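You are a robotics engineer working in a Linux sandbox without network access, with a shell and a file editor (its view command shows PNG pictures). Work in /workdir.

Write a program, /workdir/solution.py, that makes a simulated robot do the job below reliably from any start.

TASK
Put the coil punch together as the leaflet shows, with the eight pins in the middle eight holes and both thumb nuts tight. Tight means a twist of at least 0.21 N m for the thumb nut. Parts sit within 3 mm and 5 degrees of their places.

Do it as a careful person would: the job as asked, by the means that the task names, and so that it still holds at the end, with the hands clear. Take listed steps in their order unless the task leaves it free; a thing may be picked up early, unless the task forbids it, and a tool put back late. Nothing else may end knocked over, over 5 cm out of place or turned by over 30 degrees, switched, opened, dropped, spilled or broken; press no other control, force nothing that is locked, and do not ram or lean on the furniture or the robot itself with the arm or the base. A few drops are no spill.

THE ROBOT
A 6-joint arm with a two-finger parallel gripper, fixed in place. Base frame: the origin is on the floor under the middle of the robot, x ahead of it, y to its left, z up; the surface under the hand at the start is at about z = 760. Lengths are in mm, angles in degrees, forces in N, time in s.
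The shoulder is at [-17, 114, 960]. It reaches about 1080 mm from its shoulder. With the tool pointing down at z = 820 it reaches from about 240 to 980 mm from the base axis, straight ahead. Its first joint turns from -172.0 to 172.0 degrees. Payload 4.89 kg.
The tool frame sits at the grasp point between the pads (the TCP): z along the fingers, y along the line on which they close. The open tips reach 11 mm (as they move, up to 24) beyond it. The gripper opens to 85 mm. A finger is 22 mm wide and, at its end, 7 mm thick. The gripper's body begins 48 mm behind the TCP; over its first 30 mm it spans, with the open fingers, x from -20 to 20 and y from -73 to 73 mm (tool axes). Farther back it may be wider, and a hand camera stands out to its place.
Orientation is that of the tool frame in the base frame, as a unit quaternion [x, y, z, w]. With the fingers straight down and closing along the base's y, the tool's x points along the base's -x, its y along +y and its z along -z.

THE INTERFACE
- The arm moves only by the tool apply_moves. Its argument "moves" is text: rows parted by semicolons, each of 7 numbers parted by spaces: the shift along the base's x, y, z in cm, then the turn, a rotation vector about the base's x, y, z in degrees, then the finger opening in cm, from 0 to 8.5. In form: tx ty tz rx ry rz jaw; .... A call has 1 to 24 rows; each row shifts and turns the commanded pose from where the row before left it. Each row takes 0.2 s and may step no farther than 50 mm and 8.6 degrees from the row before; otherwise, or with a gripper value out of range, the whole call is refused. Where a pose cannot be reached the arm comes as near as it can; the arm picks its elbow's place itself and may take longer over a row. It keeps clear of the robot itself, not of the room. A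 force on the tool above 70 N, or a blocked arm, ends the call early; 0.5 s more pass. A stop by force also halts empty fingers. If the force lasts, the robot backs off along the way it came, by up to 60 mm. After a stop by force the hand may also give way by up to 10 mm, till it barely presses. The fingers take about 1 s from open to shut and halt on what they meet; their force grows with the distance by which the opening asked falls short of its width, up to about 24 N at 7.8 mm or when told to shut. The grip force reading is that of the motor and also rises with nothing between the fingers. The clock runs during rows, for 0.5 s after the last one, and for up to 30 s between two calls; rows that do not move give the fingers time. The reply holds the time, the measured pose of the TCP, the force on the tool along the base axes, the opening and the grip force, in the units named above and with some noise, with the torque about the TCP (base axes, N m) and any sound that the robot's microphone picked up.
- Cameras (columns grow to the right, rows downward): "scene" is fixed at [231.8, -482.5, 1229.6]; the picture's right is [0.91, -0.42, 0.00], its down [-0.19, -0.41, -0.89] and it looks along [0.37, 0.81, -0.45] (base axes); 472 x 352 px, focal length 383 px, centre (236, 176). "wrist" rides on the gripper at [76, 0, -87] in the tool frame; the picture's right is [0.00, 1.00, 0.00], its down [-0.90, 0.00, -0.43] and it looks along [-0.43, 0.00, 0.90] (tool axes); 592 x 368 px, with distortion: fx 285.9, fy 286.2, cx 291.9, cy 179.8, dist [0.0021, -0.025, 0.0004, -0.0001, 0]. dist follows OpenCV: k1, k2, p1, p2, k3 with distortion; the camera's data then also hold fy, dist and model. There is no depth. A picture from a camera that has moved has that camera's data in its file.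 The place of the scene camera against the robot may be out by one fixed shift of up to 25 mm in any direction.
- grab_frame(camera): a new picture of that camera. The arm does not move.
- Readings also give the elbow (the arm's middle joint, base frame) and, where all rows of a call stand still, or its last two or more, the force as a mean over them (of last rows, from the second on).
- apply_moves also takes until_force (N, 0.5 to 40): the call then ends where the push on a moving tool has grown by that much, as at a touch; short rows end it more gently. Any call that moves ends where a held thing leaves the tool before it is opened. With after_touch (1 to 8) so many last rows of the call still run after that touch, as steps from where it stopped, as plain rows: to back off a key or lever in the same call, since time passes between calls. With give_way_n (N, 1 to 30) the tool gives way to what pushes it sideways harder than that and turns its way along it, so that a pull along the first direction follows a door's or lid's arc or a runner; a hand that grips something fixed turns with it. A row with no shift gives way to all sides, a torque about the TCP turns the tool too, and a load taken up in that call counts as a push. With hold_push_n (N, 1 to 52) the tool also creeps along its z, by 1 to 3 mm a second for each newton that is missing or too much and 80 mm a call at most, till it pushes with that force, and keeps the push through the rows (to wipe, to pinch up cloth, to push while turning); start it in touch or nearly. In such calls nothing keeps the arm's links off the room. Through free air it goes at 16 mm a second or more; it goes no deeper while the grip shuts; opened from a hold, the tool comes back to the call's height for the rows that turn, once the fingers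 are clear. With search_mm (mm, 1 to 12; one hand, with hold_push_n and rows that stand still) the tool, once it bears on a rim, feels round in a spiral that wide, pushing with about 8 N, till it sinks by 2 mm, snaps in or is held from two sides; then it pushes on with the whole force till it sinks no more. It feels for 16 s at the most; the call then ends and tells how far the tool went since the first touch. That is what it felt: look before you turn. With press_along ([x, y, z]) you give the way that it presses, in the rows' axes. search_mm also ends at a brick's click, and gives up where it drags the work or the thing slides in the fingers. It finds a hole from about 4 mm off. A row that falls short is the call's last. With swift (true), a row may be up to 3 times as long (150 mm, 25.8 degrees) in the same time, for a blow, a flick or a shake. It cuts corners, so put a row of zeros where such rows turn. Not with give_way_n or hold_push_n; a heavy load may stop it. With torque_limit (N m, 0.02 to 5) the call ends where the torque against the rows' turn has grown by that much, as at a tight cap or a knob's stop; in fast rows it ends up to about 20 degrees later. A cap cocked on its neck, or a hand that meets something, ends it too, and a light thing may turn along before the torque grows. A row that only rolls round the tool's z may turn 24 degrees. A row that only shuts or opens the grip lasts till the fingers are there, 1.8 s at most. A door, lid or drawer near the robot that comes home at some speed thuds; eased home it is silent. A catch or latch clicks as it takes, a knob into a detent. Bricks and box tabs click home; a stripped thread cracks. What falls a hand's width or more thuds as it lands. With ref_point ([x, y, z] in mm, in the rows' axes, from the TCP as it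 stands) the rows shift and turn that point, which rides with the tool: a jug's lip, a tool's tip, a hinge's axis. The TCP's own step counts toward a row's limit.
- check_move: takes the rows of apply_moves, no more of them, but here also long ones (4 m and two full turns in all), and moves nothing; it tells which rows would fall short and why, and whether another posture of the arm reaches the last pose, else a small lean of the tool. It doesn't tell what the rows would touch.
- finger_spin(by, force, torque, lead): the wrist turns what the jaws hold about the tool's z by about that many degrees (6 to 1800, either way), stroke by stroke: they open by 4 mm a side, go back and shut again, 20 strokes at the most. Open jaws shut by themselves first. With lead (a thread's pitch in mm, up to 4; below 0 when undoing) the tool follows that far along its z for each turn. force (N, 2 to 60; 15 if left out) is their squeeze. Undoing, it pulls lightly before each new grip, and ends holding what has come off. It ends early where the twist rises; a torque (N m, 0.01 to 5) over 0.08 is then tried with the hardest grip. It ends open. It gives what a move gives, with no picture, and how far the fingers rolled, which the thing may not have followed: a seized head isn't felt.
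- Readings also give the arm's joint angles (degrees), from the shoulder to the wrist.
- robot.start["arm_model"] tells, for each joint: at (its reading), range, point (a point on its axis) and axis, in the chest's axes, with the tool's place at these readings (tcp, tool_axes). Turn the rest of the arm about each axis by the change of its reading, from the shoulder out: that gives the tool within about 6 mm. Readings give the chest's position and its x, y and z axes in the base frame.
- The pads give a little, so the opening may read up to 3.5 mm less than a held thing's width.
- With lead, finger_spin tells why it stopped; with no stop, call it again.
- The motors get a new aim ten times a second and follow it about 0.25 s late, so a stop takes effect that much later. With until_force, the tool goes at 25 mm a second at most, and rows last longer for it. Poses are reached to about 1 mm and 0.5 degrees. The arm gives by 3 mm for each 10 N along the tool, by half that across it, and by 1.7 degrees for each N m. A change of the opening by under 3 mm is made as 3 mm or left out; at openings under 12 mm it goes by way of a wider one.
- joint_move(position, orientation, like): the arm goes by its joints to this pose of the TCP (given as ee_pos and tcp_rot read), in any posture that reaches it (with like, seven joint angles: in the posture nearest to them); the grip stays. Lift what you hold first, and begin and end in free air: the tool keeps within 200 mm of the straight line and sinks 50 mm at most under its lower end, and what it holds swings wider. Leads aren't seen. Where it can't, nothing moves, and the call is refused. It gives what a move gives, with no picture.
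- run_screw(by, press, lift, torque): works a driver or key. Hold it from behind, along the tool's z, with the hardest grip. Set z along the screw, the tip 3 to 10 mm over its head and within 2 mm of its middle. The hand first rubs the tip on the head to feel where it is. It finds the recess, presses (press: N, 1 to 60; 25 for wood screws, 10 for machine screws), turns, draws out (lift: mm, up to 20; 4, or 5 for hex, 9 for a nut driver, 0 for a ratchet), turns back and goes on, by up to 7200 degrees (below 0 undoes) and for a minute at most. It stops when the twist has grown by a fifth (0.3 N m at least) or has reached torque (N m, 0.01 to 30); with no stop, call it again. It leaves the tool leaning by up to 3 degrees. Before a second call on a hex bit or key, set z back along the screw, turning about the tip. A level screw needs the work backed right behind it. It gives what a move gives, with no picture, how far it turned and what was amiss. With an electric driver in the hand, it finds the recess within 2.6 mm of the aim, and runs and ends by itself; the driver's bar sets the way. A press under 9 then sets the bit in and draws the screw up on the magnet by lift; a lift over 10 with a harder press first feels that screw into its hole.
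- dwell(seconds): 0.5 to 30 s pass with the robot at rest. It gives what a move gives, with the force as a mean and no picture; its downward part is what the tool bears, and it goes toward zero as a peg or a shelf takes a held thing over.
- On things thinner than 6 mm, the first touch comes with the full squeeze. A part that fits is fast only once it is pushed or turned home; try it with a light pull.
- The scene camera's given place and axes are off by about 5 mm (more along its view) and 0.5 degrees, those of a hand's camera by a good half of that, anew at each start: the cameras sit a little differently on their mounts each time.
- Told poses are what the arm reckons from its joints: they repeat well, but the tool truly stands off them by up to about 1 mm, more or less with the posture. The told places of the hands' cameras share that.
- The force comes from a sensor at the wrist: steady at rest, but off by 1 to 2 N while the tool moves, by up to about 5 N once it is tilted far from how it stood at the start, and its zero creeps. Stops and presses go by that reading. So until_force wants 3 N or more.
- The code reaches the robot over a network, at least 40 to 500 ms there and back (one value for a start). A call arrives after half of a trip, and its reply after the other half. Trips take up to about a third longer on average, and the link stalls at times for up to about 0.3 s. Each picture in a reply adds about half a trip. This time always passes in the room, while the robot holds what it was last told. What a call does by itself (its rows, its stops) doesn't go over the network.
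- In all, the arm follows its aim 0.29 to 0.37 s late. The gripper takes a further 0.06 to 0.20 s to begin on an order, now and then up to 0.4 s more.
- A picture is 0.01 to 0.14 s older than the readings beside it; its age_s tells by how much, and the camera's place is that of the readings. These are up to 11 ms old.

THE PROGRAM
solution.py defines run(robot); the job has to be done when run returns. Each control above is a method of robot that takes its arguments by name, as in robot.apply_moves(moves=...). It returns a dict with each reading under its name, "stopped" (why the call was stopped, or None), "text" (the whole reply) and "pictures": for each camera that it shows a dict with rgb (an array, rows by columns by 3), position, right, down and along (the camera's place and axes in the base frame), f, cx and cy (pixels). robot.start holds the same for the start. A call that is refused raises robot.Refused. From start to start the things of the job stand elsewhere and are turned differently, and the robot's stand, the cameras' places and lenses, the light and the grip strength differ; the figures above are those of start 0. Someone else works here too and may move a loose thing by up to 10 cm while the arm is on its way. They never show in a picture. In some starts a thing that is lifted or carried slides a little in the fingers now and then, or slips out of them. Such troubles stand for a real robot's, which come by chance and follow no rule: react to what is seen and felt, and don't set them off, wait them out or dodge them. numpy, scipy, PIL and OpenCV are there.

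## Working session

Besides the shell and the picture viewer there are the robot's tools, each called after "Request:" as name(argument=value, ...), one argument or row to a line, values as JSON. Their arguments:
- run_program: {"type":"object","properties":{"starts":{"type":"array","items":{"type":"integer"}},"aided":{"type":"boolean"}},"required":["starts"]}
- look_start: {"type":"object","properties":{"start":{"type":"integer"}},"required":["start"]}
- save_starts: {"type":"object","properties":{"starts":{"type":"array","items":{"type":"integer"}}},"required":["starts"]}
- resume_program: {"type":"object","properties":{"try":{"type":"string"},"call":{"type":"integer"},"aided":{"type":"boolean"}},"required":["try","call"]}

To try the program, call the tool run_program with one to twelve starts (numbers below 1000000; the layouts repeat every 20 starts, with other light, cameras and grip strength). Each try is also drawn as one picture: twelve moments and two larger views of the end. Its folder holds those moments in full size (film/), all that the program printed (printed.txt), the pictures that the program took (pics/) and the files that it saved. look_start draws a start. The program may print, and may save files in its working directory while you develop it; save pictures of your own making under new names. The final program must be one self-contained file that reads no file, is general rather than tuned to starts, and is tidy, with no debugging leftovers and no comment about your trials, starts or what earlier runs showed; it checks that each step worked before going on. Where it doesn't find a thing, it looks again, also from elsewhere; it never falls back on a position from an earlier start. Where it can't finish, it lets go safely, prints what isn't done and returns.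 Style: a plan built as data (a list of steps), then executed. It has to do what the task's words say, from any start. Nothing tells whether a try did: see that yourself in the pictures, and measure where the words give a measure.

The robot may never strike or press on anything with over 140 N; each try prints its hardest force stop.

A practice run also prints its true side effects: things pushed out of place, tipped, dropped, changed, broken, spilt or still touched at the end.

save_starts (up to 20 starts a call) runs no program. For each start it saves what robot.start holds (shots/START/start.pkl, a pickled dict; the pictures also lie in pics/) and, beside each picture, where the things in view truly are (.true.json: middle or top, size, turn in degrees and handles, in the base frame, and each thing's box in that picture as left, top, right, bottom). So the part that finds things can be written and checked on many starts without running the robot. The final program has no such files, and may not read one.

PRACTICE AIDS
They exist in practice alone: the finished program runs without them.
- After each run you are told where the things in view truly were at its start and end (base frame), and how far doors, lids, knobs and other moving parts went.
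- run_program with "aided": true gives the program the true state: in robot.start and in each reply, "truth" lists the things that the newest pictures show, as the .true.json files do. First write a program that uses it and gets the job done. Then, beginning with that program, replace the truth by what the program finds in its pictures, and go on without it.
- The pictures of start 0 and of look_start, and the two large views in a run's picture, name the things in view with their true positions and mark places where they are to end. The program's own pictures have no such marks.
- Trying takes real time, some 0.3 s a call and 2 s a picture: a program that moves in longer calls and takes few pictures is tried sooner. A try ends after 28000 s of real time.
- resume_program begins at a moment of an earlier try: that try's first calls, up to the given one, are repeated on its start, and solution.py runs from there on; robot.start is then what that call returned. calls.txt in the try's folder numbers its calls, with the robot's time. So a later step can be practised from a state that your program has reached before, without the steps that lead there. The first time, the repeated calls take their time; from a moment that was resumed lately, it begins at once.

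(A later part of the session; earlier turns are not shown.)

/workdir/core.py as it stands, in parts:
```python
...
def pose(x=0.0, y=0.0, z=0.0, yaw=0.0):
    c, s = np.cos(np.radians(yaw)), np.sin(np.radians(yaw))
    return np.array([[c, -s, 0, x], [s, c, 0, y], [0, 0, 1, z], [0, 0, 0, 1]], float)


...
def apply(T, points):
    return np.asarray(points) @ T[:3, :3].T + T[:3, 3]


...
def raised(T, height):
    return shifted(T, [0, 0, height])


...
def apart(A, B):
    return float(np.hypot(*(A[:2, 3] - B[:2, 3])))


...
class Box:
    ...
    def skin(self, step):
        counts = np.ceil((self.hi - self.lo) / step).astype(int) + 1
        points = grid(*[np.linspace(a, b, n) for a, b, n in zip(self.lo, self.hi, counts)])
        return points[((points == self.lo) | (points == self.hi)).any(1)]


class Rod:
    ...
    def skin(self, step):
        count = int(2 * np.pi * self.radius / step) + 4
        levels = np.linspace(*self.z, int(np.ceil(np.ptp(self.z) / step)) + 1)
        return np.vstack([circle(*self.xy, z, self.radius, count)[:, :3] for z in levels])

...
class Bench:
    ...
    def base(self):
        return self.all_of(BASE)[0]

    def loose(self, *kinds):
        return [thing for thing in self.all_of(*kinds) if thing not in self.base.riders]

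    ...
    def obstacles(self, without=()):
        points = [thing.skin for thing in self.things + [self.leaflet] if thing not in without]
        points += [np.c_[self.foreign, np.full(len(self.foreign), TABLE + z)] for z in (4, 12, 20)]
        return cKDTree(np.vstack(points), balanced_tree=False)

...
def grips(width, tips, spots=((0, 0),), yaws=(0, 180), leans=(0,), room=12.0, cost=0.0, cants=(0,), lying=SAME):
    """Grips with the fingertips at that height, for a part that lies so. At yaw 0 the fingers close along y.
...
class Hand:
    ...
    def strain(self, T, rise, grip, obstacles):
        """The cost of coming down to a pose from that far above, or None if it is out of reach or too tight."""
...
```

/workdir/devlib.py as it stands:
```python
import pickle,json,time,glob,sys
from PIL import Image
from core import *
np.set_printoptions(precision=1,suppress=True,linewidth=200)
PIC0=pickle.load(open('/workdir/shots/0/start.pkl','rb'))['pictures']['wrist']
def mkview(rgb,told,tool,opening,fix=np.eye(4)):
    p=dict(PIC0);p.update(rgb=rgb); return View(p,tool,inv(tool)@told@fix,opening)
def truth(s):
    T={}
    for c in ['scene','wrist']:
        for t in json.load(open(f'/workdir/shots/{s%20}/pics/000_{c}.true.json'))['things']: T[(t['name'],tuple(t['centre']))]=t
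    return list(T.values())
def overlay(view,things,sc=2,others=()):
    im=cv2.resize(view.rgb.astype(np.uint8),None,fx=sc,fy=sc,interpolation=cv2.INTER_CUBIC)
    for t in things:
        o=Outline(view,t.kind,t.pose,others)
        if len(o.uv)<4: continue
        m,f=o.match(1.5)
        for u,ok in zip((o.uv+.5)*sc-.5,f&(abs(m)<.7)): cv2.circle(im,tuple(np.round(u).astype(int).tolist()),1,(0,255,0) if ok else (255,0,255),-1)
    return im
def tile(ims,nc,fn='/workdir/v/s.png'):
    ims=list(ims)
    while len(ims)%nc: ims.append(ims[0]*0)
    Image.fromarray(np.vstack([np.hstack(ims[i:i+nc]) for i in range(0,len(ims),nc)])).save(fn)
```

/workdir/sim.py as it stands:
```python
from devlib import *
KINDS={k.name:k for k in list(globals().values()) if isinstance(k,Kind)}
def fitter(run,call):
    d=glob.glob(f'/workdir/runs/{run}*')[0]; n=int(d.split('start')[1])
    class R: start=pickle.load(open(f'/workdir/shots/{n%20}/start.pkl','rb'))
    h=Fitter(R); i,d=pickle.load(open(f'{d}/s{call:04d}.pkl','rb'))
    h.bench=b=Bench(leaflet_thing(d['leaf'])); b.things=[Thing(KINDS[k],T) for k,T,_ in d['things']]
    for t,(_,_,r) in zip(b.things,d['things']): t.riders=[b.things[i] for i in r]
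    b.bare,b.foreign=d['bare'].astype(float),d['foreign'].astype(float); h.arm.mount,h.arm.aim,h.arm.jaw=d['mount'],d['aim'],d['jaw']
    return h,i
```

View /workdir/v/s.png

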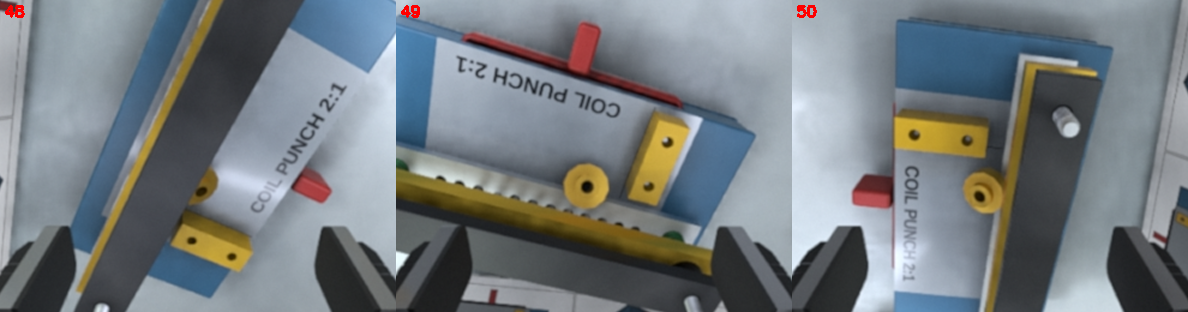

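```bash
cd /workdir && cat > t_x.py <<'EOF'
from sim import *
f,i=fitter('049_start72',623); b=f.bench
th=min(b.loose(NUT),key=lambda t:apart(t.pose,b.base.pose)); print(inv(b.base.pose)@th.pose)
ob=b.obstacles(without=[th]); skin=th.skin
top=raised(th.middle,40)[:3,3]
beside=cKDTree(ob.data[ob.data[:,2]>skin[:,2].min()+2.5])
for h in ROUND:
    way=pose(yaw=h)[:3,0]*45; print((inv(b.base.pose)[:3,:3]@way).round(),[round(gap(beside,skin,[pose(*way*s)])) for s in (.2,.5,1)],end='; ')
print()
for spot in skin[np.argsort(np.linalg.norm(skin-top,axis=1))[:100:10]]:
    print(apply(inv(b.base.pose),spot),[sum(f.strain(pose(*spot)@g.tool,LOOK,g,ob) is not None for g in grips(0,0,yaws=ROUND,leans=(l,),room=0)) for l in (0,25,45)])
EOF
OMP_NUM_THREADS=1 python t_x.py
```

```text
[[ -0.   -1.    0.  -24.9]
 [ -0.9   0.    0.4  -4.2]
 [ -0.4  -0.   -0.9  59.2]
 [  0.    0.    0.    1. ]]
[-4. 45.  0.] [1, 1, 1]; [-19.  41.   0.] [1, 0, 0]; [-32.  32.  -0.] [1, 1, 1]; [-41.  19.  -0.] [1, 1, 0]; [-45.   4.  -0.] [2, 1, 1]; [-43. -12.  -0.] [1, 1, 1]; [-37. -26.  -0.] [3, 1, 1]; [-26. -37.  -0.] [3, 1, 0]; [-12. -44.  -0.] [4, 7, 2]; [  4. -45.  -0.] [4, 15, 17]; [ 19. -41.  -0.] [3, 13, 30]; [ 32. -32.   0.] [3, 9, 24]; [ 41. -19.   0.] [2, 4, 12]; [45. -4.  0.] [2, 0, 2]; [43. 12.  0.] [2, 2, 1]; [37. 26.  0.] [2, 1, 1]; [26. 37.  0.] [0, 1, 1]; [12. 44.  0.] [1, 0, 1]; 
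[-26.7   3.3  62.9] [0, 0, 0]
[-26.7   5.4  58.7] [0, 0, 0]
[-12.5   4.9  58.6] [0, 0, 0]
[-34.4   9.5  56.9] [0, 0, 0]
[-22.6  14.   55.4] [0, 0, 0]
[-19.7  -8.1  52. ] [0, 0, 0]
[-10.2  -0.7  51.9] [0, 0, 0]
[-10.8  -4.4  50.1] [0, 0, 0]
[-37.1   9.8  49.4] [0, 0, 0]
[-10.8  -2.8  47. ] [0, 0, 0]
```

```bash
cd /workdir; wc -l src/*.py; cat build.sh res.sh; cat t_x.py; ls
```

```text
   104 src/a_head.py
   298 src/b_shapes.py
   342 src/c_view.py
   126 src/d1_find.py
   161 src/d2_hunt.py
   170 src/e_arm.py
   233 src/f_bench.py
   474 src/g_hand.py
   349 src/h_work.py
  2257 total
#!/bin/sh
cd /workdir; cat src/*.py > core.py; cat core.py $@ > solution.py
#!/bin/sh
# res.sh RUN CALL [last step] [extra tail]
set -e; cd /workdir; echo "raise SystemExit" > solution.py; python - "$@" <<'PY'
import sys,glob,base64
f=glob.glob(f'/workdir/runs/{sys.argv[1]}*/s{int(sys.argv[2]):04d}.pkl')[0]
open('/tmp/res_tail.py','w').write(f"\nresume({base64.b64encode(open(f,'rb').read())!r},{sys.argv[3] if len(sys.argv)>3 else None})\n"); print(f.split('/')[3])
PY
./build.sh dev_log.py /tmp/res_tail.py $4
from sim import *
f,i=fitter('049_start72',623); b=f.bench
th=min(b.loose(NUT),key=lambda t:apart(t.pose,b.base.pose)); print(inv(b.base.pose)@th.pose)
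ob=b.obstacles(without=[th]); skin=th.skin
top=raised(th.middle,40)[:3,3]
beside=cKDTree(ob.data[ob.data[:,2]>skin[:,2].min()+2.5])
for h in ROUND:
    way=pose(yaw=h)[:3,0]*45; print((inv(b.base.pose)[:3,:3]@way).round(),[round(gap(beside,skin,[pose(*way*s)])) for s in (.2,.5,1)],end='; ')
print()
for spot in skin[np.argsort(np.linalg.norm(skin-top,axis=1))[:100:10]]:
    print(apply(inv(b.base.pose),spot),[sum(f.strain(pose(*spot)@g.tool,LOOK,g,ob) is not None for g in grips(0,0,yaws=ROUND,leans=(l,),room=0)) for l in (0,25,45)])
__pycache__
build.sh
core.py
dev_chaos.py
dev_drop.py
dev_log.py
dev_skip.py
dev_survey.py
dev_x.py
dev_x1.py
dev_x2.py
devlib.py
ed.py
ev
g1.py
g1b.py
g2.py
g3.py
geo.py
geofit.py
layouts.pkl
lg
lib0.py
mont.py
p1.pkl
pics
plan.py
res.sh
runs
sheet.py
shots
show.py
sim.py
solution.py
src
start0
t1.py
t2.py
t_a.py
t_b.py
t_c.py
t_cov.py
t_dbg.py
t_find.py
t_h.py
t_leaf.py
t_post.py
t_room.py
t_s.py
t_s2.py
t_x.py
t_x2.py
t_x3.py
v
```

```bash
cd /workdir; cat src/g_hand.py
```

```text
# ---------------------------------------------------------------- looking, carrying, taking and letting go

OVERHEAD = TABLE + 360      # the hand passes over everything here, the leaflet too
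CARRY = TABLE + 150         # what is carried passes over the posts here
LOOK = 70.0                 # a part is measured from this far above its grip
RAKE = 45.0                 # a part that cannot be gripped is drawn this far
NEST_DROP = 17.0            # a pin that is put back is let go this far above the bottom of its nest
FEELERS = [(0, 0), (0, 0)] + [0.8 * pose(yaw=angle)[:2, 0] for angle in (0, 180, 60, 240, 120, 300)]


def overlook(point):
    """A tool pose from which the camera looks down at a point of the table."""
    radius, azimuth = np.hypot(*point), np.degrees(np.arctan2(point[1], point[0]))
    reach = np.clip(radius - 35, 380, 780)
    lean = max(0.0, np.degrees(np.arctan2(radius - reach + 76, 445)) - 14)
    return pose(yaw=azimuth) @ pose(reach, 0, OVERHEAD) @ DOWN @ turn(y=-0.8 * lean)


class Hand:
    """The arm at the bench."""

    def __init__(self, robot):
        self.arm = Arm(robot)
        self.chain = self.arm.chain
        self.bench = self.lost = None
        self.held = self.grip = self.hold = None        # `hold` is the held thing's pose in the tool's frame
        self.doubt = 0                                  # how far it may hang lower than that
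        self.misses = []                                # tool poses at which the fingers got no hold

    # -- moving

    def body(self):
        """Points on the hand and its load, in the tool's frame."""
        points = hand_skin(round(self.arm.jaw))
        return np.vstack([points, apply(self.hold, self.held.kind.skin)]) if self.held else points

    def ways(self, goal, points):
        """Waypoints to the goal: straight if it is near, else over the top and ever wider round the leaflet."""
        start = self.arm.aim
        if apart(start, goal) < 90 and angle_between(start, goal) < 30:
            yield [goal]
        for level in (CARRY, CARRY + 60, OVERHEAD - 60):
            ends = [self.chain.within_reach(raised(T, max(0.0, level - apply(T, points)[:, 2].min())))
                    for T in (start, goal)]
            yield ends + [goal]
            for detour in (70, 140, 220):
                inner = [self.chain.drawn_in(T, min(detour, max(0, np.hypot(*T[:2, 3]) - 450))) for T in ends]
                yield [ends[0], *inner, ends[1], goal]

    def travel(self, goal):
        points = self.body()[::2]
        obstacles = self.bench.obstacles(without=[self.held])
        margin = min(18.0, 0.8 * gap(obstacles, points, [self.arm.aim, goal]))
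        for way in self.ways(goal, points) if gap(obstacles, points, [goal]) > 2.5 else ():
            poses = self.chain.through(self.arm.aim, way)
            if (gap(obstacles, points, self.chain.through(self.arm.aim, way, 20)) >= margin
                    and self.chain.reaches(*poses[::2]) and self.arm.can_follow(poses)):
                arrived = self.arm.follow(poses, rest=1)
                self.check_hold()
                if not arrived:
                    raise Trouble(f"the arm stopped on its way ({self.arm.reply['stopped']})")
                return
        raise Trouble("there is no free way for the hand")

    def withdraw(self):
        """Draws the hand straight up into free air."""
        height = CARRY - apply(self.arm.aim, self.body())[:, 2].min()
        if height > 0:
            self.arm.move(self.chain.within_reach(raised(self.arm.aim, height)), step=8, until_force=30)
        self.check_hold()

    def strain(self, T, rise, grip, obstacles):
        """The cost of coming down to a pose from that far above, or None if it is out of reach or too tight."""
        skin, cant = hand_skin(round(grip.opening)), abs(T[2, 1])
        missed = sum(apart(T, miss) < 12 and abs(T[:3, 1] @ miss[:3, 1]) > 0.9 for miss in self.misses)
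        if missed > 1 or cant > 0.5 or (apply(T, skin)[:, 2] < TABLE + np.where(skin[:, 2] < -20, 8, -1.2)).any():
            return None
        low = self.chain.solve(T)
        high = None if low is None or abs(low[5]) > 157 else self.chain.solve(raised(T, rise))
        if high is None or self.chain.forward(low)[1][3:, 2].min() < TABLE + 85:
            return None
        room = gap(obstacles, skin, [raised(T, h) for h in (0, rise / 2, rise)])
        if room < 5 and headroom(obstacles, apply(T, skin)) < -1.2:
            return None
        posture = abs(low[5]) / 30 + max(0.0, 45 - high[2]) / 4 + abs(low[4] - 90) / 6
        return 150 / max(room, 4) + 30 * cant + 15 * missed + posture

    # -- looking

    def view(self):
        view = self.arm.view()
        if self.held:
            self.held.pose = view.tool @ self.hold
            view.load = copy(self.held)
        return view

    def chart(self, views, middle, half):
        return Map(views, np.subtract(middle, half), np.add(middle, half), self.bench.leaflet)

    def find_leaflet(self):
        self.arm.move(raised(self.arm.aim, OVERHEAD - self.arm.aim[2, 3]), jaw=85)
        views = []
        for azimuth in (12, -20, 40, -5, 25):
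            self.arm.move(pose(yaw=azimuth) @ pose(460, 0, OVERHEAD) @ DOWN @ turn(y=-42), rest=1)
            views.append(self.view())
            T, score = find_leaflet(views, pose(850, 100, TABLE, -90), (300, 750), 20, 26, 18)
            T, score = find_leaflet(views, T, (40, 30), 5, 10, 10)
            if score > 0.5 - 0.04 * len(views):
                self.bench = Bench(leaflet_thing(T))
                return
        raise Trouble("the leaflet is not to be seen")

    def overview(self, offset=(0, 0)):
        """Pictures of the whole table, which runs to both sides of the leaflet."""
        x, y = self.bench.leaflet.pose[:2, 3]
        views = []
        for i, side in enumerate((130, -130, -390, -650)):
            for ahead in (470, 720, 970)[::1 - 2 * (i % 2)]:
                if ahead < x or side < -150:
                    self.arm.move(overlook(np.add((ahead, y + side), offset)), rest=1)
                    views.append(self.view())
        return views

    def whole_table(self):
        return (725, self.bench.leaflet.pose[1, 3] - 185), (475, 665)

    def calibrate(self):
        """Looks at the base with the hand turned three ways and moved aside, to find the camera's true mount."""
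        base = self.bench.base
        above = self.chain.within_reach(pose(*base.pose[:2, 3], TABLE + 250, self.chain.azimuth(base.pose)) @ DOWN)
        above = self.chain.drawn_in(above, 30)
        views = []
        for T in (above @ pose(yaw=-90), above, raised(above @ pose(50, 40), 30), above @ pose(yaw=90)):
            self.travel(T)
            views.append(self.view())
        self.arm.mount, base.pose = calibrate(views, base.pose, self.arm.mount)

    def sight(self, thing, views, reach=12.0, swing=5.0):
        """Measures a thing near its known pose. Tells whether it is there."""
        fit = measure(views, thing.kind, thing.pose, reach, swing, self.bench.others(thing))
        there = fit.good(0.72 if thing.kind is BASE else 0.5)
        if there:
            thing.move_to(fit.pose)
        return there

    def look_round(self, point, level):
        """Views of a point of the table from three sides, with the hand at that level or as near it as is safe."""
        above = pose(*point, level, self.chain.azimuth(pose(*point))) @ DOWN
        obstacles, views = self.bench.obstacles(), []
        for yaw in (-100, 0, 100):
            stands = (self.chain.within_reach(self.chain.drawn_in(raised(above @ pose(yaw=yaw) @ pose(x=35), up), back))
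                      for up, back in ((0, 0), (40, 0), (40, 50), (90, 60), (140, 80)))
            for stand in stands:
                if gap(obstacles, self.body(), [stand]) > 25:
                    self.travel(stand)
                    views.append(self.view())
                    break
        return views

    def find_in_nest(self, pin):
        block = self.bench.all_of(BLOCK)[0]
        block.move_to(self.track_down(block))
        views = self.look_round(block.pose[:2, 3], CARRY + 20)
        self.sight(block, views)
        others = [thing for thing in self.bench.things if thing is not pin]
        for nest in self.bench.empty_nests():
            if refine(views, PIN, nest, (1, 1, 0.5, 1, 1, 0), others).good(0.6, 40):
                pin.pose = nest
                block.riders.append(pin)
                return True
        return False

    def search(self, thing):
        """Seeks a thing that is not where it was."""
        self.lost = thing
        if not self.held:
            self.arm.grip(85)
        self.bench.detach(thing)
        if not (thing.kind is PIN and self.find_in_nest(thing)):
            thing.move_to(self.track_down(thing))
        self.lost = None

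    def track_down(self, thing):
        """The pose of a thing, sought round its last place first and then all over the table."""
        kind, middle = thing.kind, thing.middle[:2, 3]
        known = [other for other in self.bench.things if other is not thing and other not in thing.riders]
        known.append(self.bench.leaflet)
        for nearby in (True, False):
            views = self.look_round(middle, OVERHEAD) if nearby else self.overview() + self.overview((-60, 110))
            window = (middle, 190 + kind.radius) if nearby else self.whole_table()
            found = self.chart(views, *window).find(kind, known, like=thing) if kind in STOCK else []
            upright = [other.pose for other in found]
            if upright and kind not in MARKS:
                return upright[0]
            for guess in hunt(views, kind, known, *window, 140 if nearby else 36, upright)[:3] if kind in MARKS else ():
                thing.pose = guess.pose
                spot = thing.middle[:2, 3]
                close = self.look_round(spot, CARRY + 20)
                for fit in hunt(close, kind, known, spot, kind.radius + 45, 140, [guess.pose])[:1]:
                    if fit.good(0.58):
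                        thing.pose = squared_up(kind, fit.pose)
                        self.bench.note_floor(self.chart(close, spot, kind.radius + 80))
                        return thing.pose
        thing.pose = pose(*middle, TABLE)
        raise Trouble(f"the {kind.name} is not to be found")

    # -- taking and letting go

    def check_hold(self):
        if self.held and self.arm.opening < max(self.grip.width - 5, 0.8):
            thing, self.held = self.held, None
            thing.pose = self.arm.pose @ self.hold
            self.lost = thing
            raise Trouble(f"the {thing.kind.name} has slipped out of the fingers")

    def taking(self, kind, T, grip, obstacles):
        """The cheapest of the poses that are the same as this one for that grip, as (cost, pose), or None."""
        options = [(self.strain(T @ other @ grip.tool, LOOK, grip, obstacles), T @ other) for other in TURNS[kind]]
        return min((option for option in options if option[0] is not None), key=lambda option: option[0], default=None)

    def choose(self, thing, options, obstacles):
        """The grip of the best (cost, grip) option that can be had where the thing lies, or None."""
        best = None
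        for cost, grip in sorted(options, key=lambda option: option[0]):
            if best and cost > best[0] - 5:
                break
            take = self.taking(thing.kind, thing.pose, grip, obstacles)
            if take and (not best or cost + take[0] < best[0]):
                best = (cost + take[0], take[1], grip)
                if thing.kind.is_round:
                    break
        if best:
            thing.pose = best[1]
        return best and best[2]

    def approach(self, thing, grip):
        """Looks at a thing from above its grip. Tells whether it lies as the grip was chosen for."""
        before = thing.pose
        self.travel(raised(thing.pose @ grip.tool, LOOK))
        self.arm.grip(grip.opening)
        if not self.sight(thing, [self.view()]):
            self.search(thing)
            return False
        return thing.is_at(before, 8, 4)

    def close_on(self, thing, goal, grip, above=35.0):
        """Comes down round a thing and shuts the fingers on it, if they have got far enough past its top."""
        self.arm.settle(raised(goal, above), across=0.4, height=0.6, heading=0.3)
        if self.arm.move(raised(self.arm.aim, 4 - above), step=3, until_force=6):
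            self.arm.rise(-4, step=1, until_force=4)
        skin = apply(inv(self.arm.pose), thing.skin)
        overlap = fingertip(grip.opening) - skin[abs(skin[:, 0]) < 11, 2].min(initial=100)
        if (self.arm.pose - goal)[2, 3] < 2.2 or overlap > 7:
            self.arm.grip(0)
            if -4.5 < self.arm.opening - grip.width < 2.5:
                return
        self.misses.append(goal)
        self.lost = thing
        self.arm.grip(grip.opening)
        self.arm.move(raised(goal, LOOK))
        raise Trouble(f"the fingers did not get hold of the {thing.kind.name}")

    def take(self, thing, grip):
        self.close_on(thing, thing.pose @ grip.tool, grip)
        self.bench.detach(thing)
        self.held, self.grip, self.doubt = thing, grip, 0
        off = six_of(inv(self.arm.pose) @ thing.pose @ grip.tool)
        self.hold = motion(off * (1, 0, 1, 0, 1, 0)) @ inv(grip.tool)       # the pads centre and square it

    def lift(self, height=LOOK):
        free = self.arm.rise(min(height, 30), step=5, until_force=25)
        if free and height > 30:
            self.arm.rise(height - 30)
        self.check_hold()
        if not free:
            raise Trouble(f"the {self.held.kind.name} is caught")

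    def weigh_up(self, view):
        """Measures how the thing sits in the fingers, where it may have slid or swung."""
        view = copy(view)
        view.load = None
        kind, T = self.held.kind, view.tool @ self.hold
        pads = inv(self.hold) @ pose(z=fingertip(self.grip.width) - 6)
        yaw = 0.0 if kind.is_round else 0.5
        fit = refine([view], kind, T, (0.7, 0.7, 0.4, 0.4, 0.7, yaw), pivot=pads)
        for down, margin in ((0, 0.13), (8, 0.25 if kind.is_round else 0.13)):
            if not fit.good(0.7):
                slid = sweep([view], kind, T, (9, 0, down, 0, 18, 0), pivot=pads)
                other = refine([view], kind, slid, (1, 0.7, 0.6 + down / 8, 0.4, 2, yaw), pivot=pads)
                if other.support > fit.support + margin:
                    fit, self.doubt = other, 6
        if fit.good(0.45, 15):
            self.hold = inv(view.tool) @ fit.pose
        return fit.good(0.45, 15)

    def touched_at(self, level):
        """The held thing's underside bears on that level. That tells its distance, which the camera judges least well."""
        ray = apply(self.arm.pose @ self.hold, (0, 0, 0)) - (self.arm.pose @ self.arm.mount)[:3, 3]
        miss = level - 0.4 - (self.arm.pose @ self.hold)[2, 3]
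        if self.held.kind.is_round and 1.5 < abs(miss) < 12:
            self.hold = inv(self.arm.pose) @ shifted(self.arm.pose @ self.hold, ray * miss / ray[2])

    def let_go(self, rise=LOOK):
        thing, self.held = self.held, None
        thing.pose = self.arm.pose @ self.hold
        self.arm.grip(self.grip.opening)
        self.arm.move(self.chain.within_reach(raised(self.arm.aim, rise)), step=20, rest=1)

    def set_down(self, place):
        """Puts the held thing on the table."""
        thing = self.held
        if thing.kind is PIN and place[2, 3] > TABLE + NEST_DROP:
            return self.put_in_nest(place) or self.put_away(nests=False)
        self.travel(raised(place @ inv(self.hold), LOOK))
        self.weigh_up(self.view())
        goal = place @ inv(self.hold)
        self.arm.move(raised(goal, LOOK), raised(goal, 55))
        if not self.arm.move(raised(goal, 4), step=4, until_force=6) and self.height_over(place) > 9 + self.doubt:
            self.lift()
            raise Trouble(f"something is in the way where the {thing.kind.name} was to be put down")
        self.arm.rise(-12 - self.doubt, step=1, until_force=3)
        self.let_go()
        thing.pose = place
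        if not self.sight(thing, [self.view()]):
            self.search(thing)

    def put_in_nest(self, place):
        """Brings the tip of the held pin into a nest of the block, and lets it slide home. Tells whether it did."""
        pin, block = self.held, self.bench.all_of(BLOCK)[0]
        seat = inv(block.pose) @ place
        for offset in FEELERS:
            self.travel(raised(block.pose @ seat @ inv(self.hold), 45))
            view = self.view()
            self.weigh_up(view)
            self.sight(block, [view], 6)
            self.arm.settle(raised(block.pose @ seat @ pose(*offset) @ inv(self.hold), 11), self.hold[:3, 3], 0.3)
            if self.arm.rise(-14, step=1, until_force=4):
                self.let_go()
                pin.pose = raised(block.pose @ seat, -NEST_DROP)
                block.riders.append(pin)
                return True
            self.touched_at(TABLE + 28)
            self.lift(30)
        return False

    def height_over(self, place):
        return (self.arm.pose @ self.hold)[2, 3] - place[2, 3]

    # -- moving things on the table

    def free_places(self, thing, kept_clear=()):
        """Places for a thing on bare cloth within easy reach, the best first. It swings round with the arm."""
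        room = self.bench.room([other for other in self.bench.things if other is not thing] + list(kept_clear))
        spots = np.unique(np.round(self.bench.bare / 20) * 20, axis=0)
        spare = room(spots) - thing.kind.radius
        reach = np.linalg.norm(spots - self.chain.points[0, :2], axis=1)
        cost = np.linalg.norm(spots - thing.pose[:2, 3], axis=1) - 5 * np.minimum(spare, 70)
        usable = (spare > 20) & (reach > 380 + thing.kind.radius) & (reach < 860 - thing.kind.radius)
        places = []
        for spot in spots[usable][np.argsort(cost[usable])]:
            place = pose(*spot, TABLE)
            if len(places) < 8 and all(apart(place, other) > 50 for other in places):
                swing = self.chain.azimuth(place) - self.chain.azimuth(thing.pose)
                places.append(place @ pose(yaw=yaw_of(thing.pose) + swing))
        return places

    def havens(self, thing, nests=True):
        """Places from which a part is easier to take: upright ones first, then those that lead to standing it up."""
        kind, free = thing.kind, self.free_places(thing)
        if kind is not PIN:
            yield from (place @ pose(yaw=yaw) for place in free for yaw in ((0,) if kind.is_round else (35, -35, 0)))
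        elif nests:
            yield from (raised(nest, NEST_DROP) for nest in self.bench.empty_nests())
        if kind in LYING:
            obstacles = self.bench.obstacles(without=[thing])
            for lift, place, yaw in product((0, 6), free, (180, 120, 240, 70, 290)):
                T = pose(*place[:3, 3], self.chain.azimuth(place) + yaw) @ LYING[kind]
                if self.taking(kind, T, RIGHTING[kind][0], obstacles):
                    yield raised(T, lift)
            yield from (place @ kind.tipped(180) if kind is NUT else place for place in free)
        if kind.is_long:
            yield from (place @ kind.tipped(roll=roll) for roll in (45, -45, 62, -62) for place in free)

    def put_away(self, nests=True):
        """Puts whatever the fingers hold on a free place."""
        thing = self.held
        thing.pose = self.arm.pose @ self.hold
        obstacles = self.bench.obstacles(without=[thing])
        for place in self.havens(thing, nests):
            put = self.taking(thing.kind, place, self.grip, obstacles)
            if put:
                return self.set_down(put[1])
        raise Trouble(f"there is no place for the {thing.kind.name}")

    def carry(self, thing, places):
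        """Moves a thing to the first of these places that the hand can serve, if it still lies where it did."""
        kind, obstacles = thing.kind, self.bench.obstacles(without=[thing])
        takes = [(take[0] + grip.cost, take[1], grip) for grip in MOVING_GRIPS[kind]
                 for take in [self.taking(kind, thing.pose, grip, obstacles)] if take]
        takes.sort(key=lambda take: take[0])
        for place in places if takes else ():
            for _, turned, grip in takes:
                put = self.taking(kind, place, grip, obstacles)
                if put:
                    thing.pose = turned
                    if self.approach(thing, grip):
                        self.take(thing, grip)
                        self.lift()
                        self.set_down(put[1])
                    return
        self.rake(thing)

    def rake(self, thing):
        """Draws a thing that no grip fits toward open ground, with the shut fingers pressed on it."""
        skin, obstacles = thing.skin, self.bench.obstacles(without=[thing])
        beside = cKDTree(obstacles.data[obstacles.data[:, 2] > skin[:, 2].min() + 2.5])

        def merit(way):
            room = sum(gap(beside, skin, [pose(*way * share)]) for share in (0.2, 0.5, 1))
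            return room - 0.3 * abs(np.hypot(*(thing.pose[:3, 3] + way)[:2]) - 680)

        way = max((pose(yaw=heading)[:3, 0] * RAKE for heading in ROUND), key=merit)
        top = raised(thing.middle, 40)[:3, 3]
        options = []
        for spot, grip in product(skin[np.argsort(np.linalg.norm(skin - top, axis=1))[:40:5]], RAKING_GRIPS):
            goal = pose(*spot) @ grip.tool
            costs = [self.strain(shifted(goal, shift), LOOK, grip, obstacles) for shift in (0, way)]
            if None not in costs:
                options.append((sum(costs) + 3 * grip.cost + 2 * np.linalg.norm(spot - top), goal))
        self.lost = thing
        if not options:
            raise Trouble(f"there is no grip for the {thing.kind.name}")
        self.travel(raised(min(options, key=lambda option: option[0])[1], LOOK))
        self.arm.grip(0)
        if self.arm.rise(10 - LOOK, step=3, until_force=4):
            self.arm.rise(-16, step=1, until_force=4)
        self.arm.move(shifted(self.arm.aim, way), step=3, hold_push_n=6, press_along=[0, 0, -1])
        self.arm.move(raised(self.arm.pose, LOOK), step=20)
        self.search(thing)

    def post_grip(self, T, post, shift, obstacles):
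        """The tool's pose for pulling on a post of the base at this pose, or None. The pads face the pull."""
        at = pose(*apply(T, (post, ROW, 0)), np.degrees(np.arctan2(shift[1], shift[0])) - 90)
        options = []
        for grip in POST_GRIPS:
            costs = [self.strain(shifted(at @ grip.tool, way), 90, grip, obstacles) for way in (0, shift)]
            if None not in costs:
                options.append((sum(costs), at @ grip.tool))
        return min(options, key=lambda option: option[0], default=(None, None))[1]

    def drag(self, post, shift):
        """Pulls the base along the table by a post, if it still stands where it did."""
        base, grip = self.bench.base, POST_GRIPS[0]
        before, obstacles = base.pose, self.bench.obstacles(without=[base])
        goal = self.post_grip(before, post, shift, obstacles)
        if goal is None:
            raise Trouble("there is no room for the hand at the post")
        self.travel(raised(goal, 90))
        self.arm.grip(grip.opening)
        if not self.sight(base, [self.view()]):
            self.search(base)
        goal = self.post_grip(base.pose, post, shift, obstacles)
        if goal is None or not base.is_at(before, 8, 4):
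            return
        self.close_on(base, goal, grip, 80)
        start = self.arm.pose
        self.arm.rise(5, step=1, until_force=25)        # it slides more smoothly with some of its weight taken
        self.arm.move(shifted(self.arm.aim, shift), step=4, until_force=25)
        self.arm.move(shifted(self.arm.pose, -shift / np.linalg.norm(shift)), rest=1)
        base.move_to(dragged(base.pose, post, (self.arm.pose - start)[:3, 3] * (1, 1, 0) + 1e-3)[-1])
        self.arm.grip(grip.opening)
        self.arm.rise(90, step=20)
        self.search(base)
```

```bash
cd /workdir; cat src/h_work.py
```

```text
# ---------------------------------------------------------------- the work

@dataclass
class Step:
    name: str
    action: object
    kind: Kind = None
    seat: np.ndarray = None     # the part's place in the base's frame
    mouth: float = POST_TOP     # height of its underside where it meets post, dowel or hole

    @property
    def drop(self):
        return self.mouth - self.seat[2, 3]


PITCH, THREAD_START = 1.25, 7.6
TIGHT, SNUG = 0.28, 0.42        # N m: the twist that has to be felt, and the one that is tried for after it


class Fitter(Hand):
    """Carries out the steps."""

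    def attempt(self, step):
        """Carries out a step, and puts things right after each trouble. Tells whether it is done."""
        self.misses = []
        for self.tries in range(9):
            try:
                if self.tries:
                    self.recover(step)
                step.action(self, step)
                return True
            except Exception as trouble:
                print(f"{step.name}: {trouble}")
        return False

    def recover(self, step):
        """Draws back. A part that has given trouble twice is put down and looked at afresh; a lost one is sought."""
        self.withdraw()
        if self.lost and not self.held:
            self.arm.grip(85)
            if not (self.lost.kind is step.kind and self.seek_on_guide(self.lost, step)):
                self.search(self.lost)
            self.lost = None
        if self.held and (self.grip not in GRIPS.get(step.kind, ()) or step.kind is TRAY or self.tries % 2 == 0):
            thing = self.held
            self.put_away()
            self.search(thing)

    def retire(self):
        """Leaves the hand empty and clear of everything."""
        with suppress(Exception):
            self.withdraw()
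            if self.held:
                self.put_away()
        if self.held:
            self.arm.rise(-300, step=3, until_force=4)
            self.let_go()
        self.arm.move(self.chain.within_reach(raised(self.arm.aim, max(0.0, CARRY + 60 - self.arm.aim[2, 3]))),
                      until_force=30)

    def survey(self, step):
        """Finds the base, calibrates the camera on it, and then finds all other parts."""
        if not self.bench:
            self.find_leaflet()
        bench, views = self.bench, self.overview(np.random.uniform(-1, 1, 2) * 40 * bool(self.tries))
        bench.things = self.chart(views, *self.whole_table()).find(BASE)
        if not bench.things:
            raise Trouble("the base is not to be seen")
        self.calibrate()
        for view in views:
            view.pose = view.tool @ self.arm.mount
        chart = self.chart(views, *self.whole_table())
        if not bench.take_stock(chart):
            chart = self.chart(views + self.overview((-60, 110)), *self.whole_table())
            if not bench.take_stock(chart):
                raise Trouble("not all the parts are to be seen")
        bench.note_floor(chart)

    def seating(self, step, T, obstacles):
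        """The grips with which the hand can bring a part to its seat on a base at this pose, with their costs."""
        for grip in GRIPS[step.kind]:
            cost = self.strain(T @ step.seat @ grip.tool, step.drop + 25, grip, obstacles)
            if step.kind is TRAY and self.strain(T @ FRONT @ grip.tool, LOOK, grip, obstacles) is None:
                continue
            if cost is not None:
                yield cost + grip.cost, grip

    def grip_for(self, thing, step):
        """The best grip that serves both where the thing lies and at its seat, or None."""
        base = self.bench.base
        apart_from_punch = self.bench.obstacles(without=[base, *base.riders, thing])
        around = apart_from_punch if self.on_guide(thing, step) else self.bench.obstacles(without=[thing])
        return self.choose(thing, self.seating(step, base.pose, apart_from_punch), around)

    def on_guide(self, thing, step):
        """Whether a part is in the slot, on its post or in its hole, if only part of the way."""
        x, y, z, *swing = six_of(inv(self.bench.base.pose @ step.seat) @ thing.pose)
        if step.kind is TRAY:
            return abs(x) < 8 and -110 < y < 5 and abs(z) < 10 and np.linalg.norm(swing) < 12
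        return np.hypot(x, y) < 4 and -3 < z < step.drop and abs(thing.pose[2, 2]) > 0.96

    def fetch(self, step):
        """Takes a part for the step. One that lies awkwardly is moved to a better place first."""
        for _ in range(8):
            thing = min(self.bench.loose(step.kind), key=lambda part: apart(part.pose, self.bench.base.pose @ step.seat))
            grip = self.grip_for(thing, step)
            if not grip:
                self.carry(thing, self.havens(thing))
            elif self.approach(thing, grip):
                return self.take(thing, grip)
        raise Trouble(f"the {step.kind.name} cannot be taken")

    # -- the tray

    def plan_room(self):
        """The pulls on the base after which the tray can go in and all seats are in reach, and the ground needed."""
        base, light = self.bench.base, self.bench.loose(TRAY, STOP, SPRING, NUT)
        room = self.bench.room([thing for thing in self.bench.things if thing not in (base, *light)])
        obstacles = self.bench.obstacles(without=[base, *light])

        def can_pull(pulls):
            T = base.pose
            for post, shift in pulls:
                if self.post_grip(T, post, shift, obstacles) is None:
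                    return False
                T = dragged(T, post, shift)[-1]
            return all(any(self.seating(step, T, obstacles)) for step in PLAN if step.kind)

        for plans in drag_plans(base.pose, room):
            for _, pulls, passed in plans[:60]:
                if can_pull(pulls):
                    return pulls, [Thing(CORRIDOR, passed[-1])] + [Thing(SLEDGE, T) for T in passed[1:]]
        raise Trouble("there is no room to slide the tray in")

    def make_room(self):
        """Takes one step toward a clear way into the slot. Tells whether it was clear already."""
        pulls, ground = self.plan_room()
        for thing in self.bench.loose(STOP, SPRING, NUT, TRAY):
            needed = ground[1:] if thing.kind is TRAY else ground
            if any(area.covers(thing.skin[:, :2], 15).any() for area in needed):
                self.carry(thing, self.free_places(thing, ground))
                return False
        if pulls:
            self.drag(*pulls[0])
        return not pulls

    def bring_before_slot(self, tray, step):
        base = self.bench.base
        for _ in range(16):
            if not self.make_room():
                continue
            if not tray.is_at(base.pose @ FRONT, 7, 4):
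                self.carry(tray, [base.pose @ FRONT] + self.free_places(tray, [Thing(CORRIDOR, base.pose)]))
                continue
            self.travel(raised(base.pose @ pose(y=50) @ self.grip_for(tray, step).tool, 160))
            if self.sight(base, [self.view()]) and tray.is_at(base.pose @ FRONT, 7, 4):
                return
            self.search(base)
        raise Trouble("the tray cannot be brought before the slot")

    def enter_slot(self, step):
        """Lifts the held tray to the slot and pushes its front edge in."""
        self.lift(10)
        for side, height in ((0, 2), (0, 3.5), (0.8, 2), (-0.8, 2), (0, 0.7)):
            track = self.bench.base.pose @ pose(side, 0, step.seat[2, 3] + height)
            self.arm.settle(track @ pose(y=-126) @ inv(self.hold), apply(self.hold, (0, 56, 0)), 0.25, 0.4, 0.15)
            if self.push_to(-106, 1.5, 5):
                return
            self.push_to(-133, 4, 30)
        self.arm.rise(-14, step=1, until_force=3)
        self.let_go()
        raise Trouble("the tray does not enter the slot")

    def slide_in(self, step):
        tray = self.bench.all_of(TRAY)[0]
        if not self.on_guide(tray, step):
            self.bring_before_slot(tray, step)
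        self.fetch(step)
        if self.on_guide(tray, step):
            depth = (inv(self.bench.base.pose) @ tray.pose)[1, 3]
            self.arm.move(self.bench.base.pose @ pose(0, depth, step.seat[2, 3] + 1) @ inv(self.hold), step=2)
        else:
            self.enter_slot(step)
        self.push_to(step.seat[1, 3] - 4, 4, 10)
        self.push_to(step.seat[1, 3] + 4, 1, 4)
        self.arm.rise(-4, step=1, until_force=3)
        self.leave(step)

    def push_to(self, depth, step, force):
        """Moves the held tray along the slot to that y of the base. Tells whether it got there without that force."""
        base = self.bench.base.pose
        length = depth - (inv(base) @ self.arm.aim @ self.hold)[1, 3]
        arrived = self.arm.move(shifted(self.arm.aim, length * base[:3, 1]), step=step, until_force=force)
        self.check_hold()
        return arrived

    # -- parts that go on from above

    def look_at_seat(self, step, stand, target, reach):
        self.travel(stand)
        view = self.view()
        if not self.weigh_up(view):
            raise Trouble(f"the {step.kind.name} cannot be made out in the fingers")
        if not self.sight(target, [view], reach):
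            self.search(self.bench.base)
            raise Trouble("the base is not where it was")

    def aim_at(self, step):
        """Looks at the base and at the held part from beside the seat. Gives the seat's pose."""
        base = self.bench.base
        if step.kind is PIN:
            carrier = self.bench.all_of(CARRIER)[0]
            self.look_at_seat(step, base.pose @ step.seat @ pose(0, 31, step.drop + 12) @ inv(self.hold), carrier, 6)
            return carrier.pose @ pose(step.seat[0, 3], 0, -29)
        above = raised(base.pose @ step.seat, CARRY - TABLE - step.seat[2, 3]) @ inv(self.hold)
        obstacles = self.bench.obstacles(without=[self.held])
        middle = (inv(above) @ base.pose)[:2, 3]
        sides = [above @ pose(np.clip(middle[0] + 25, -60, 60), y) for y in both(55)]
        stand = max(sides, key=lambda T: self.chain.reaches(T) * gap(obstacles, self.body(), [T])
                    - 0.05 * apart(T, base.pose))
        self.look_at_seat(step, stand, base, 12)
        if step.kind is NUT:
            stud = Thing(STUD, base.pose @ step.seat)
            self.look_at_seat(step, raised(stud.pose, step.drop + 9) @ inv(self.hold) @ pose(x=-26), stud, 3)
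            return stud.pose
        return base.pose @ step.seat

    def bring_over(self, step, seat):
        """Holds the part right above its mouth."""
        mouth = raised(seat, step.drop) @ inv(self.hold)
        self.arm.move(raised(mouth, min(25.0, self.arm.aim[2, 3] - mouth[2, 3]) if step.kind is not STOP else 100))
        self.arm.settle(raised(mouth, 3 + self.doubt), self.hold[:3, 3], 0.2, heading=0.08 if step.kind.is_long else 0.3)

    def thread_on(self, step):
        """Lowers the held part past its mouth. Gives its seat."""
        for offset in FEELERS:
            seat = self.aim_at(step) @ pose(*offset)
            self.bring_over(step, seat)
            if self.arm.rise(-9 - self.doubt, step=1, until_force=4 if step.kind in (PIN, NUT) else 5):
                return seat
            self.touched_at(TABLE + step.mouth)
            self.lift(28)
        raise Trouble(f"the {step.kind.name} does not go on")

    def lower_to(self, seat, height):
        """Lowers the held part to that height over its seat. Tells whether it went freely, and stayed level."""
        torque, way = self.arm.torque, height - self.height_over(seat)
        if way > -1:
            return True
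        return self.arm.rise(way, step=3, until_force=5, rest=2) and np.linalg.norm(self.arm.torque - torque) < 0.17

    def slide_down(self, seat):
        """Lowers the held part to its seat. Where it catches, as on the posts' shoulders, it feels its way on."""
        for catches in range(5):
            if catches:
                self.arm.follow([], rest=3, hold_push_n=8, search_mm=2)
                self.arm.aim = self.arm.pose
                self.check_hold()
            if self.lower_to(seat, max(3, TABLE + SHOULDER - 3 - seat[2, 3])) and self.lower_to(seat, 3):
                self.arm.rise(-5, step=1, until_force=3)
            if self.height_over(seat) < (5 if self.held.kind.is_long else 2.5):
                return
        raise Trouble(f"the {self.held.kind.name} sticks on its way down")

    def hold_on_guide(self, step):
        """Gets a part into the fingers and past its mouth. Gives its seat."""
        if not self.held:
            self.fetch(step)
            if self.on_guide(self.held, step):
                return self.bench.base.pose @ step.seat
            self.lift()
        return self.thread_on(step)

    def put_on(self, step):
        self.slide_down(self.hold_on_guide(step))
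        self.leave(step)

    def leave(self, step):
        """Lets go of the part, and checks by eye that it sits in its place."""
        thing, base = self.held, self.bench.base
        self.let_go()
        seat = thing.pose = base.pose @ step.seat
        fit = refine([self.view()], thing.kind, seat, (0.7, 0.7, 0.5, 0.3, 0.3, 0.3), self.bench.others(thing))
        if not (fit.good(0.5, 15) and thing.is_at(fit.pose, 3, 3)):
            self.lost = thing
            raise Trouble(f"the {thing.kind.name} is not seen in its place")
        base.riders.append(thing)

    def seek_on_guide(self, thing, step):
        """Looks for a part that was lost near its seat, in the seat or on the way into it. Tells whether it is there."""
        base, kind = self.bench.base, step.kind
        if apart(thing.pose, base.pose @ step.seat) > (115 if kind is TRAY else 15):
            return False
        views = self.look_round((base.pose @ step.seat @ pose(y=-70 * (kind is TRAY)))[:2, 3], CARRY + 50)
        if not self.sight(base, views):
            base.move_to(self.track_down(base))
            return False
        if kind is TRAY:
            stations, slack = [pose(y=-out) for out in range(0, 112, 8)], (0, 4, 3, 3, 0, 0)
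        else:
            stations, slack = [pose(z=up) for up in np.arange(0, step.drop - 2, 8)], (0, 0, 4, 0, 5 * kind.is_long, 0)
        others = [other for other in self.bench.things if other is not thing]
        fits = [refine(views, kind, sweep(views, kind, base.pose @ step.seat @ station, slack, others),
                       (0.7, 0.7, 1, 0.5, 0.5, 0.3), others) for station in stations]
        fit = max(fits, key=lambda fit: fit.support)
        if fit.good(0.6, 30):
            thing.pose = fit.pose
        return fit.good(0.6, 30)

    # -- the nuts

    def screw_on(self, step):
        seat = self.hold_on_guide(step)
        if self.height_over(seat) > THREAD_START + 1:
            self.slide_down(raised(seat, THREAD_START))
        for _ in range(4):
            why = self.arm.spin(by=900, force=15, torque=TIGHT, lead=PITCH)
            if why:
                break
        if "torque asked" not in (why or "") or self.height_over(seat) > 4.5:
            self.lost = self.held
            self.let_go()
            raise Trouble(f"the thumb nut did not run down ({why})")
        for _ in range(2):
            self.arm.spin(by=40, force=15, torque=SNUG, lead=PITCH)
        self.leave(step)


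PLAN = [
    Step("find the parts", Fitter.survey),
    Step("chip tray into the slot", Fitter.slide_in, TRAY, pose(0, -12, 8), 50),
    Step("paper stop on the dowels", Fitter.put_on, STOP, pose(DOWEL_X, -32, DECK), DECK + 14),
    Step("stripper plate on the posts", Fitter.put_on, STRIPPER, pose(0, ROW, 43)),
    *[Step(f"spring {n} on its post", Fitter.put_on, SPRING, pose(x, ROW, 49)) for n, x in enumerate(POSTS, 1)],
    Step("pin carrier on the springs", Fitter.put_on, CARRIER, pose(0, ROW, 74)),
    *[Step(f"pin {n} in its hole", Fitter.put_on, PIN, pose(x, ROW, 45), 86) for n, x in enumerate(HOLES[2:10], 1)],
    Step("pressure bar on the posts", Fitter.put_on, BAR, pose(0, ROW, 86)),
    *[Step(f"thumb nut {n} tight", Fitter.screw_on, NUT, pose(x, ROW, 107)) for n, x in enumerate(POSTS, 1)],
]


def run(robot):
    fitter, remaining = Fitter(robot), list(PLAN)
    while remaining and fitter.attempt(remaining[0]):
        remaining.pop(0)
    fitter.retire()
    print("Not done: " + "; ".join(step.name for step in remaining) if remaining else "The coil punch is put together.")
```

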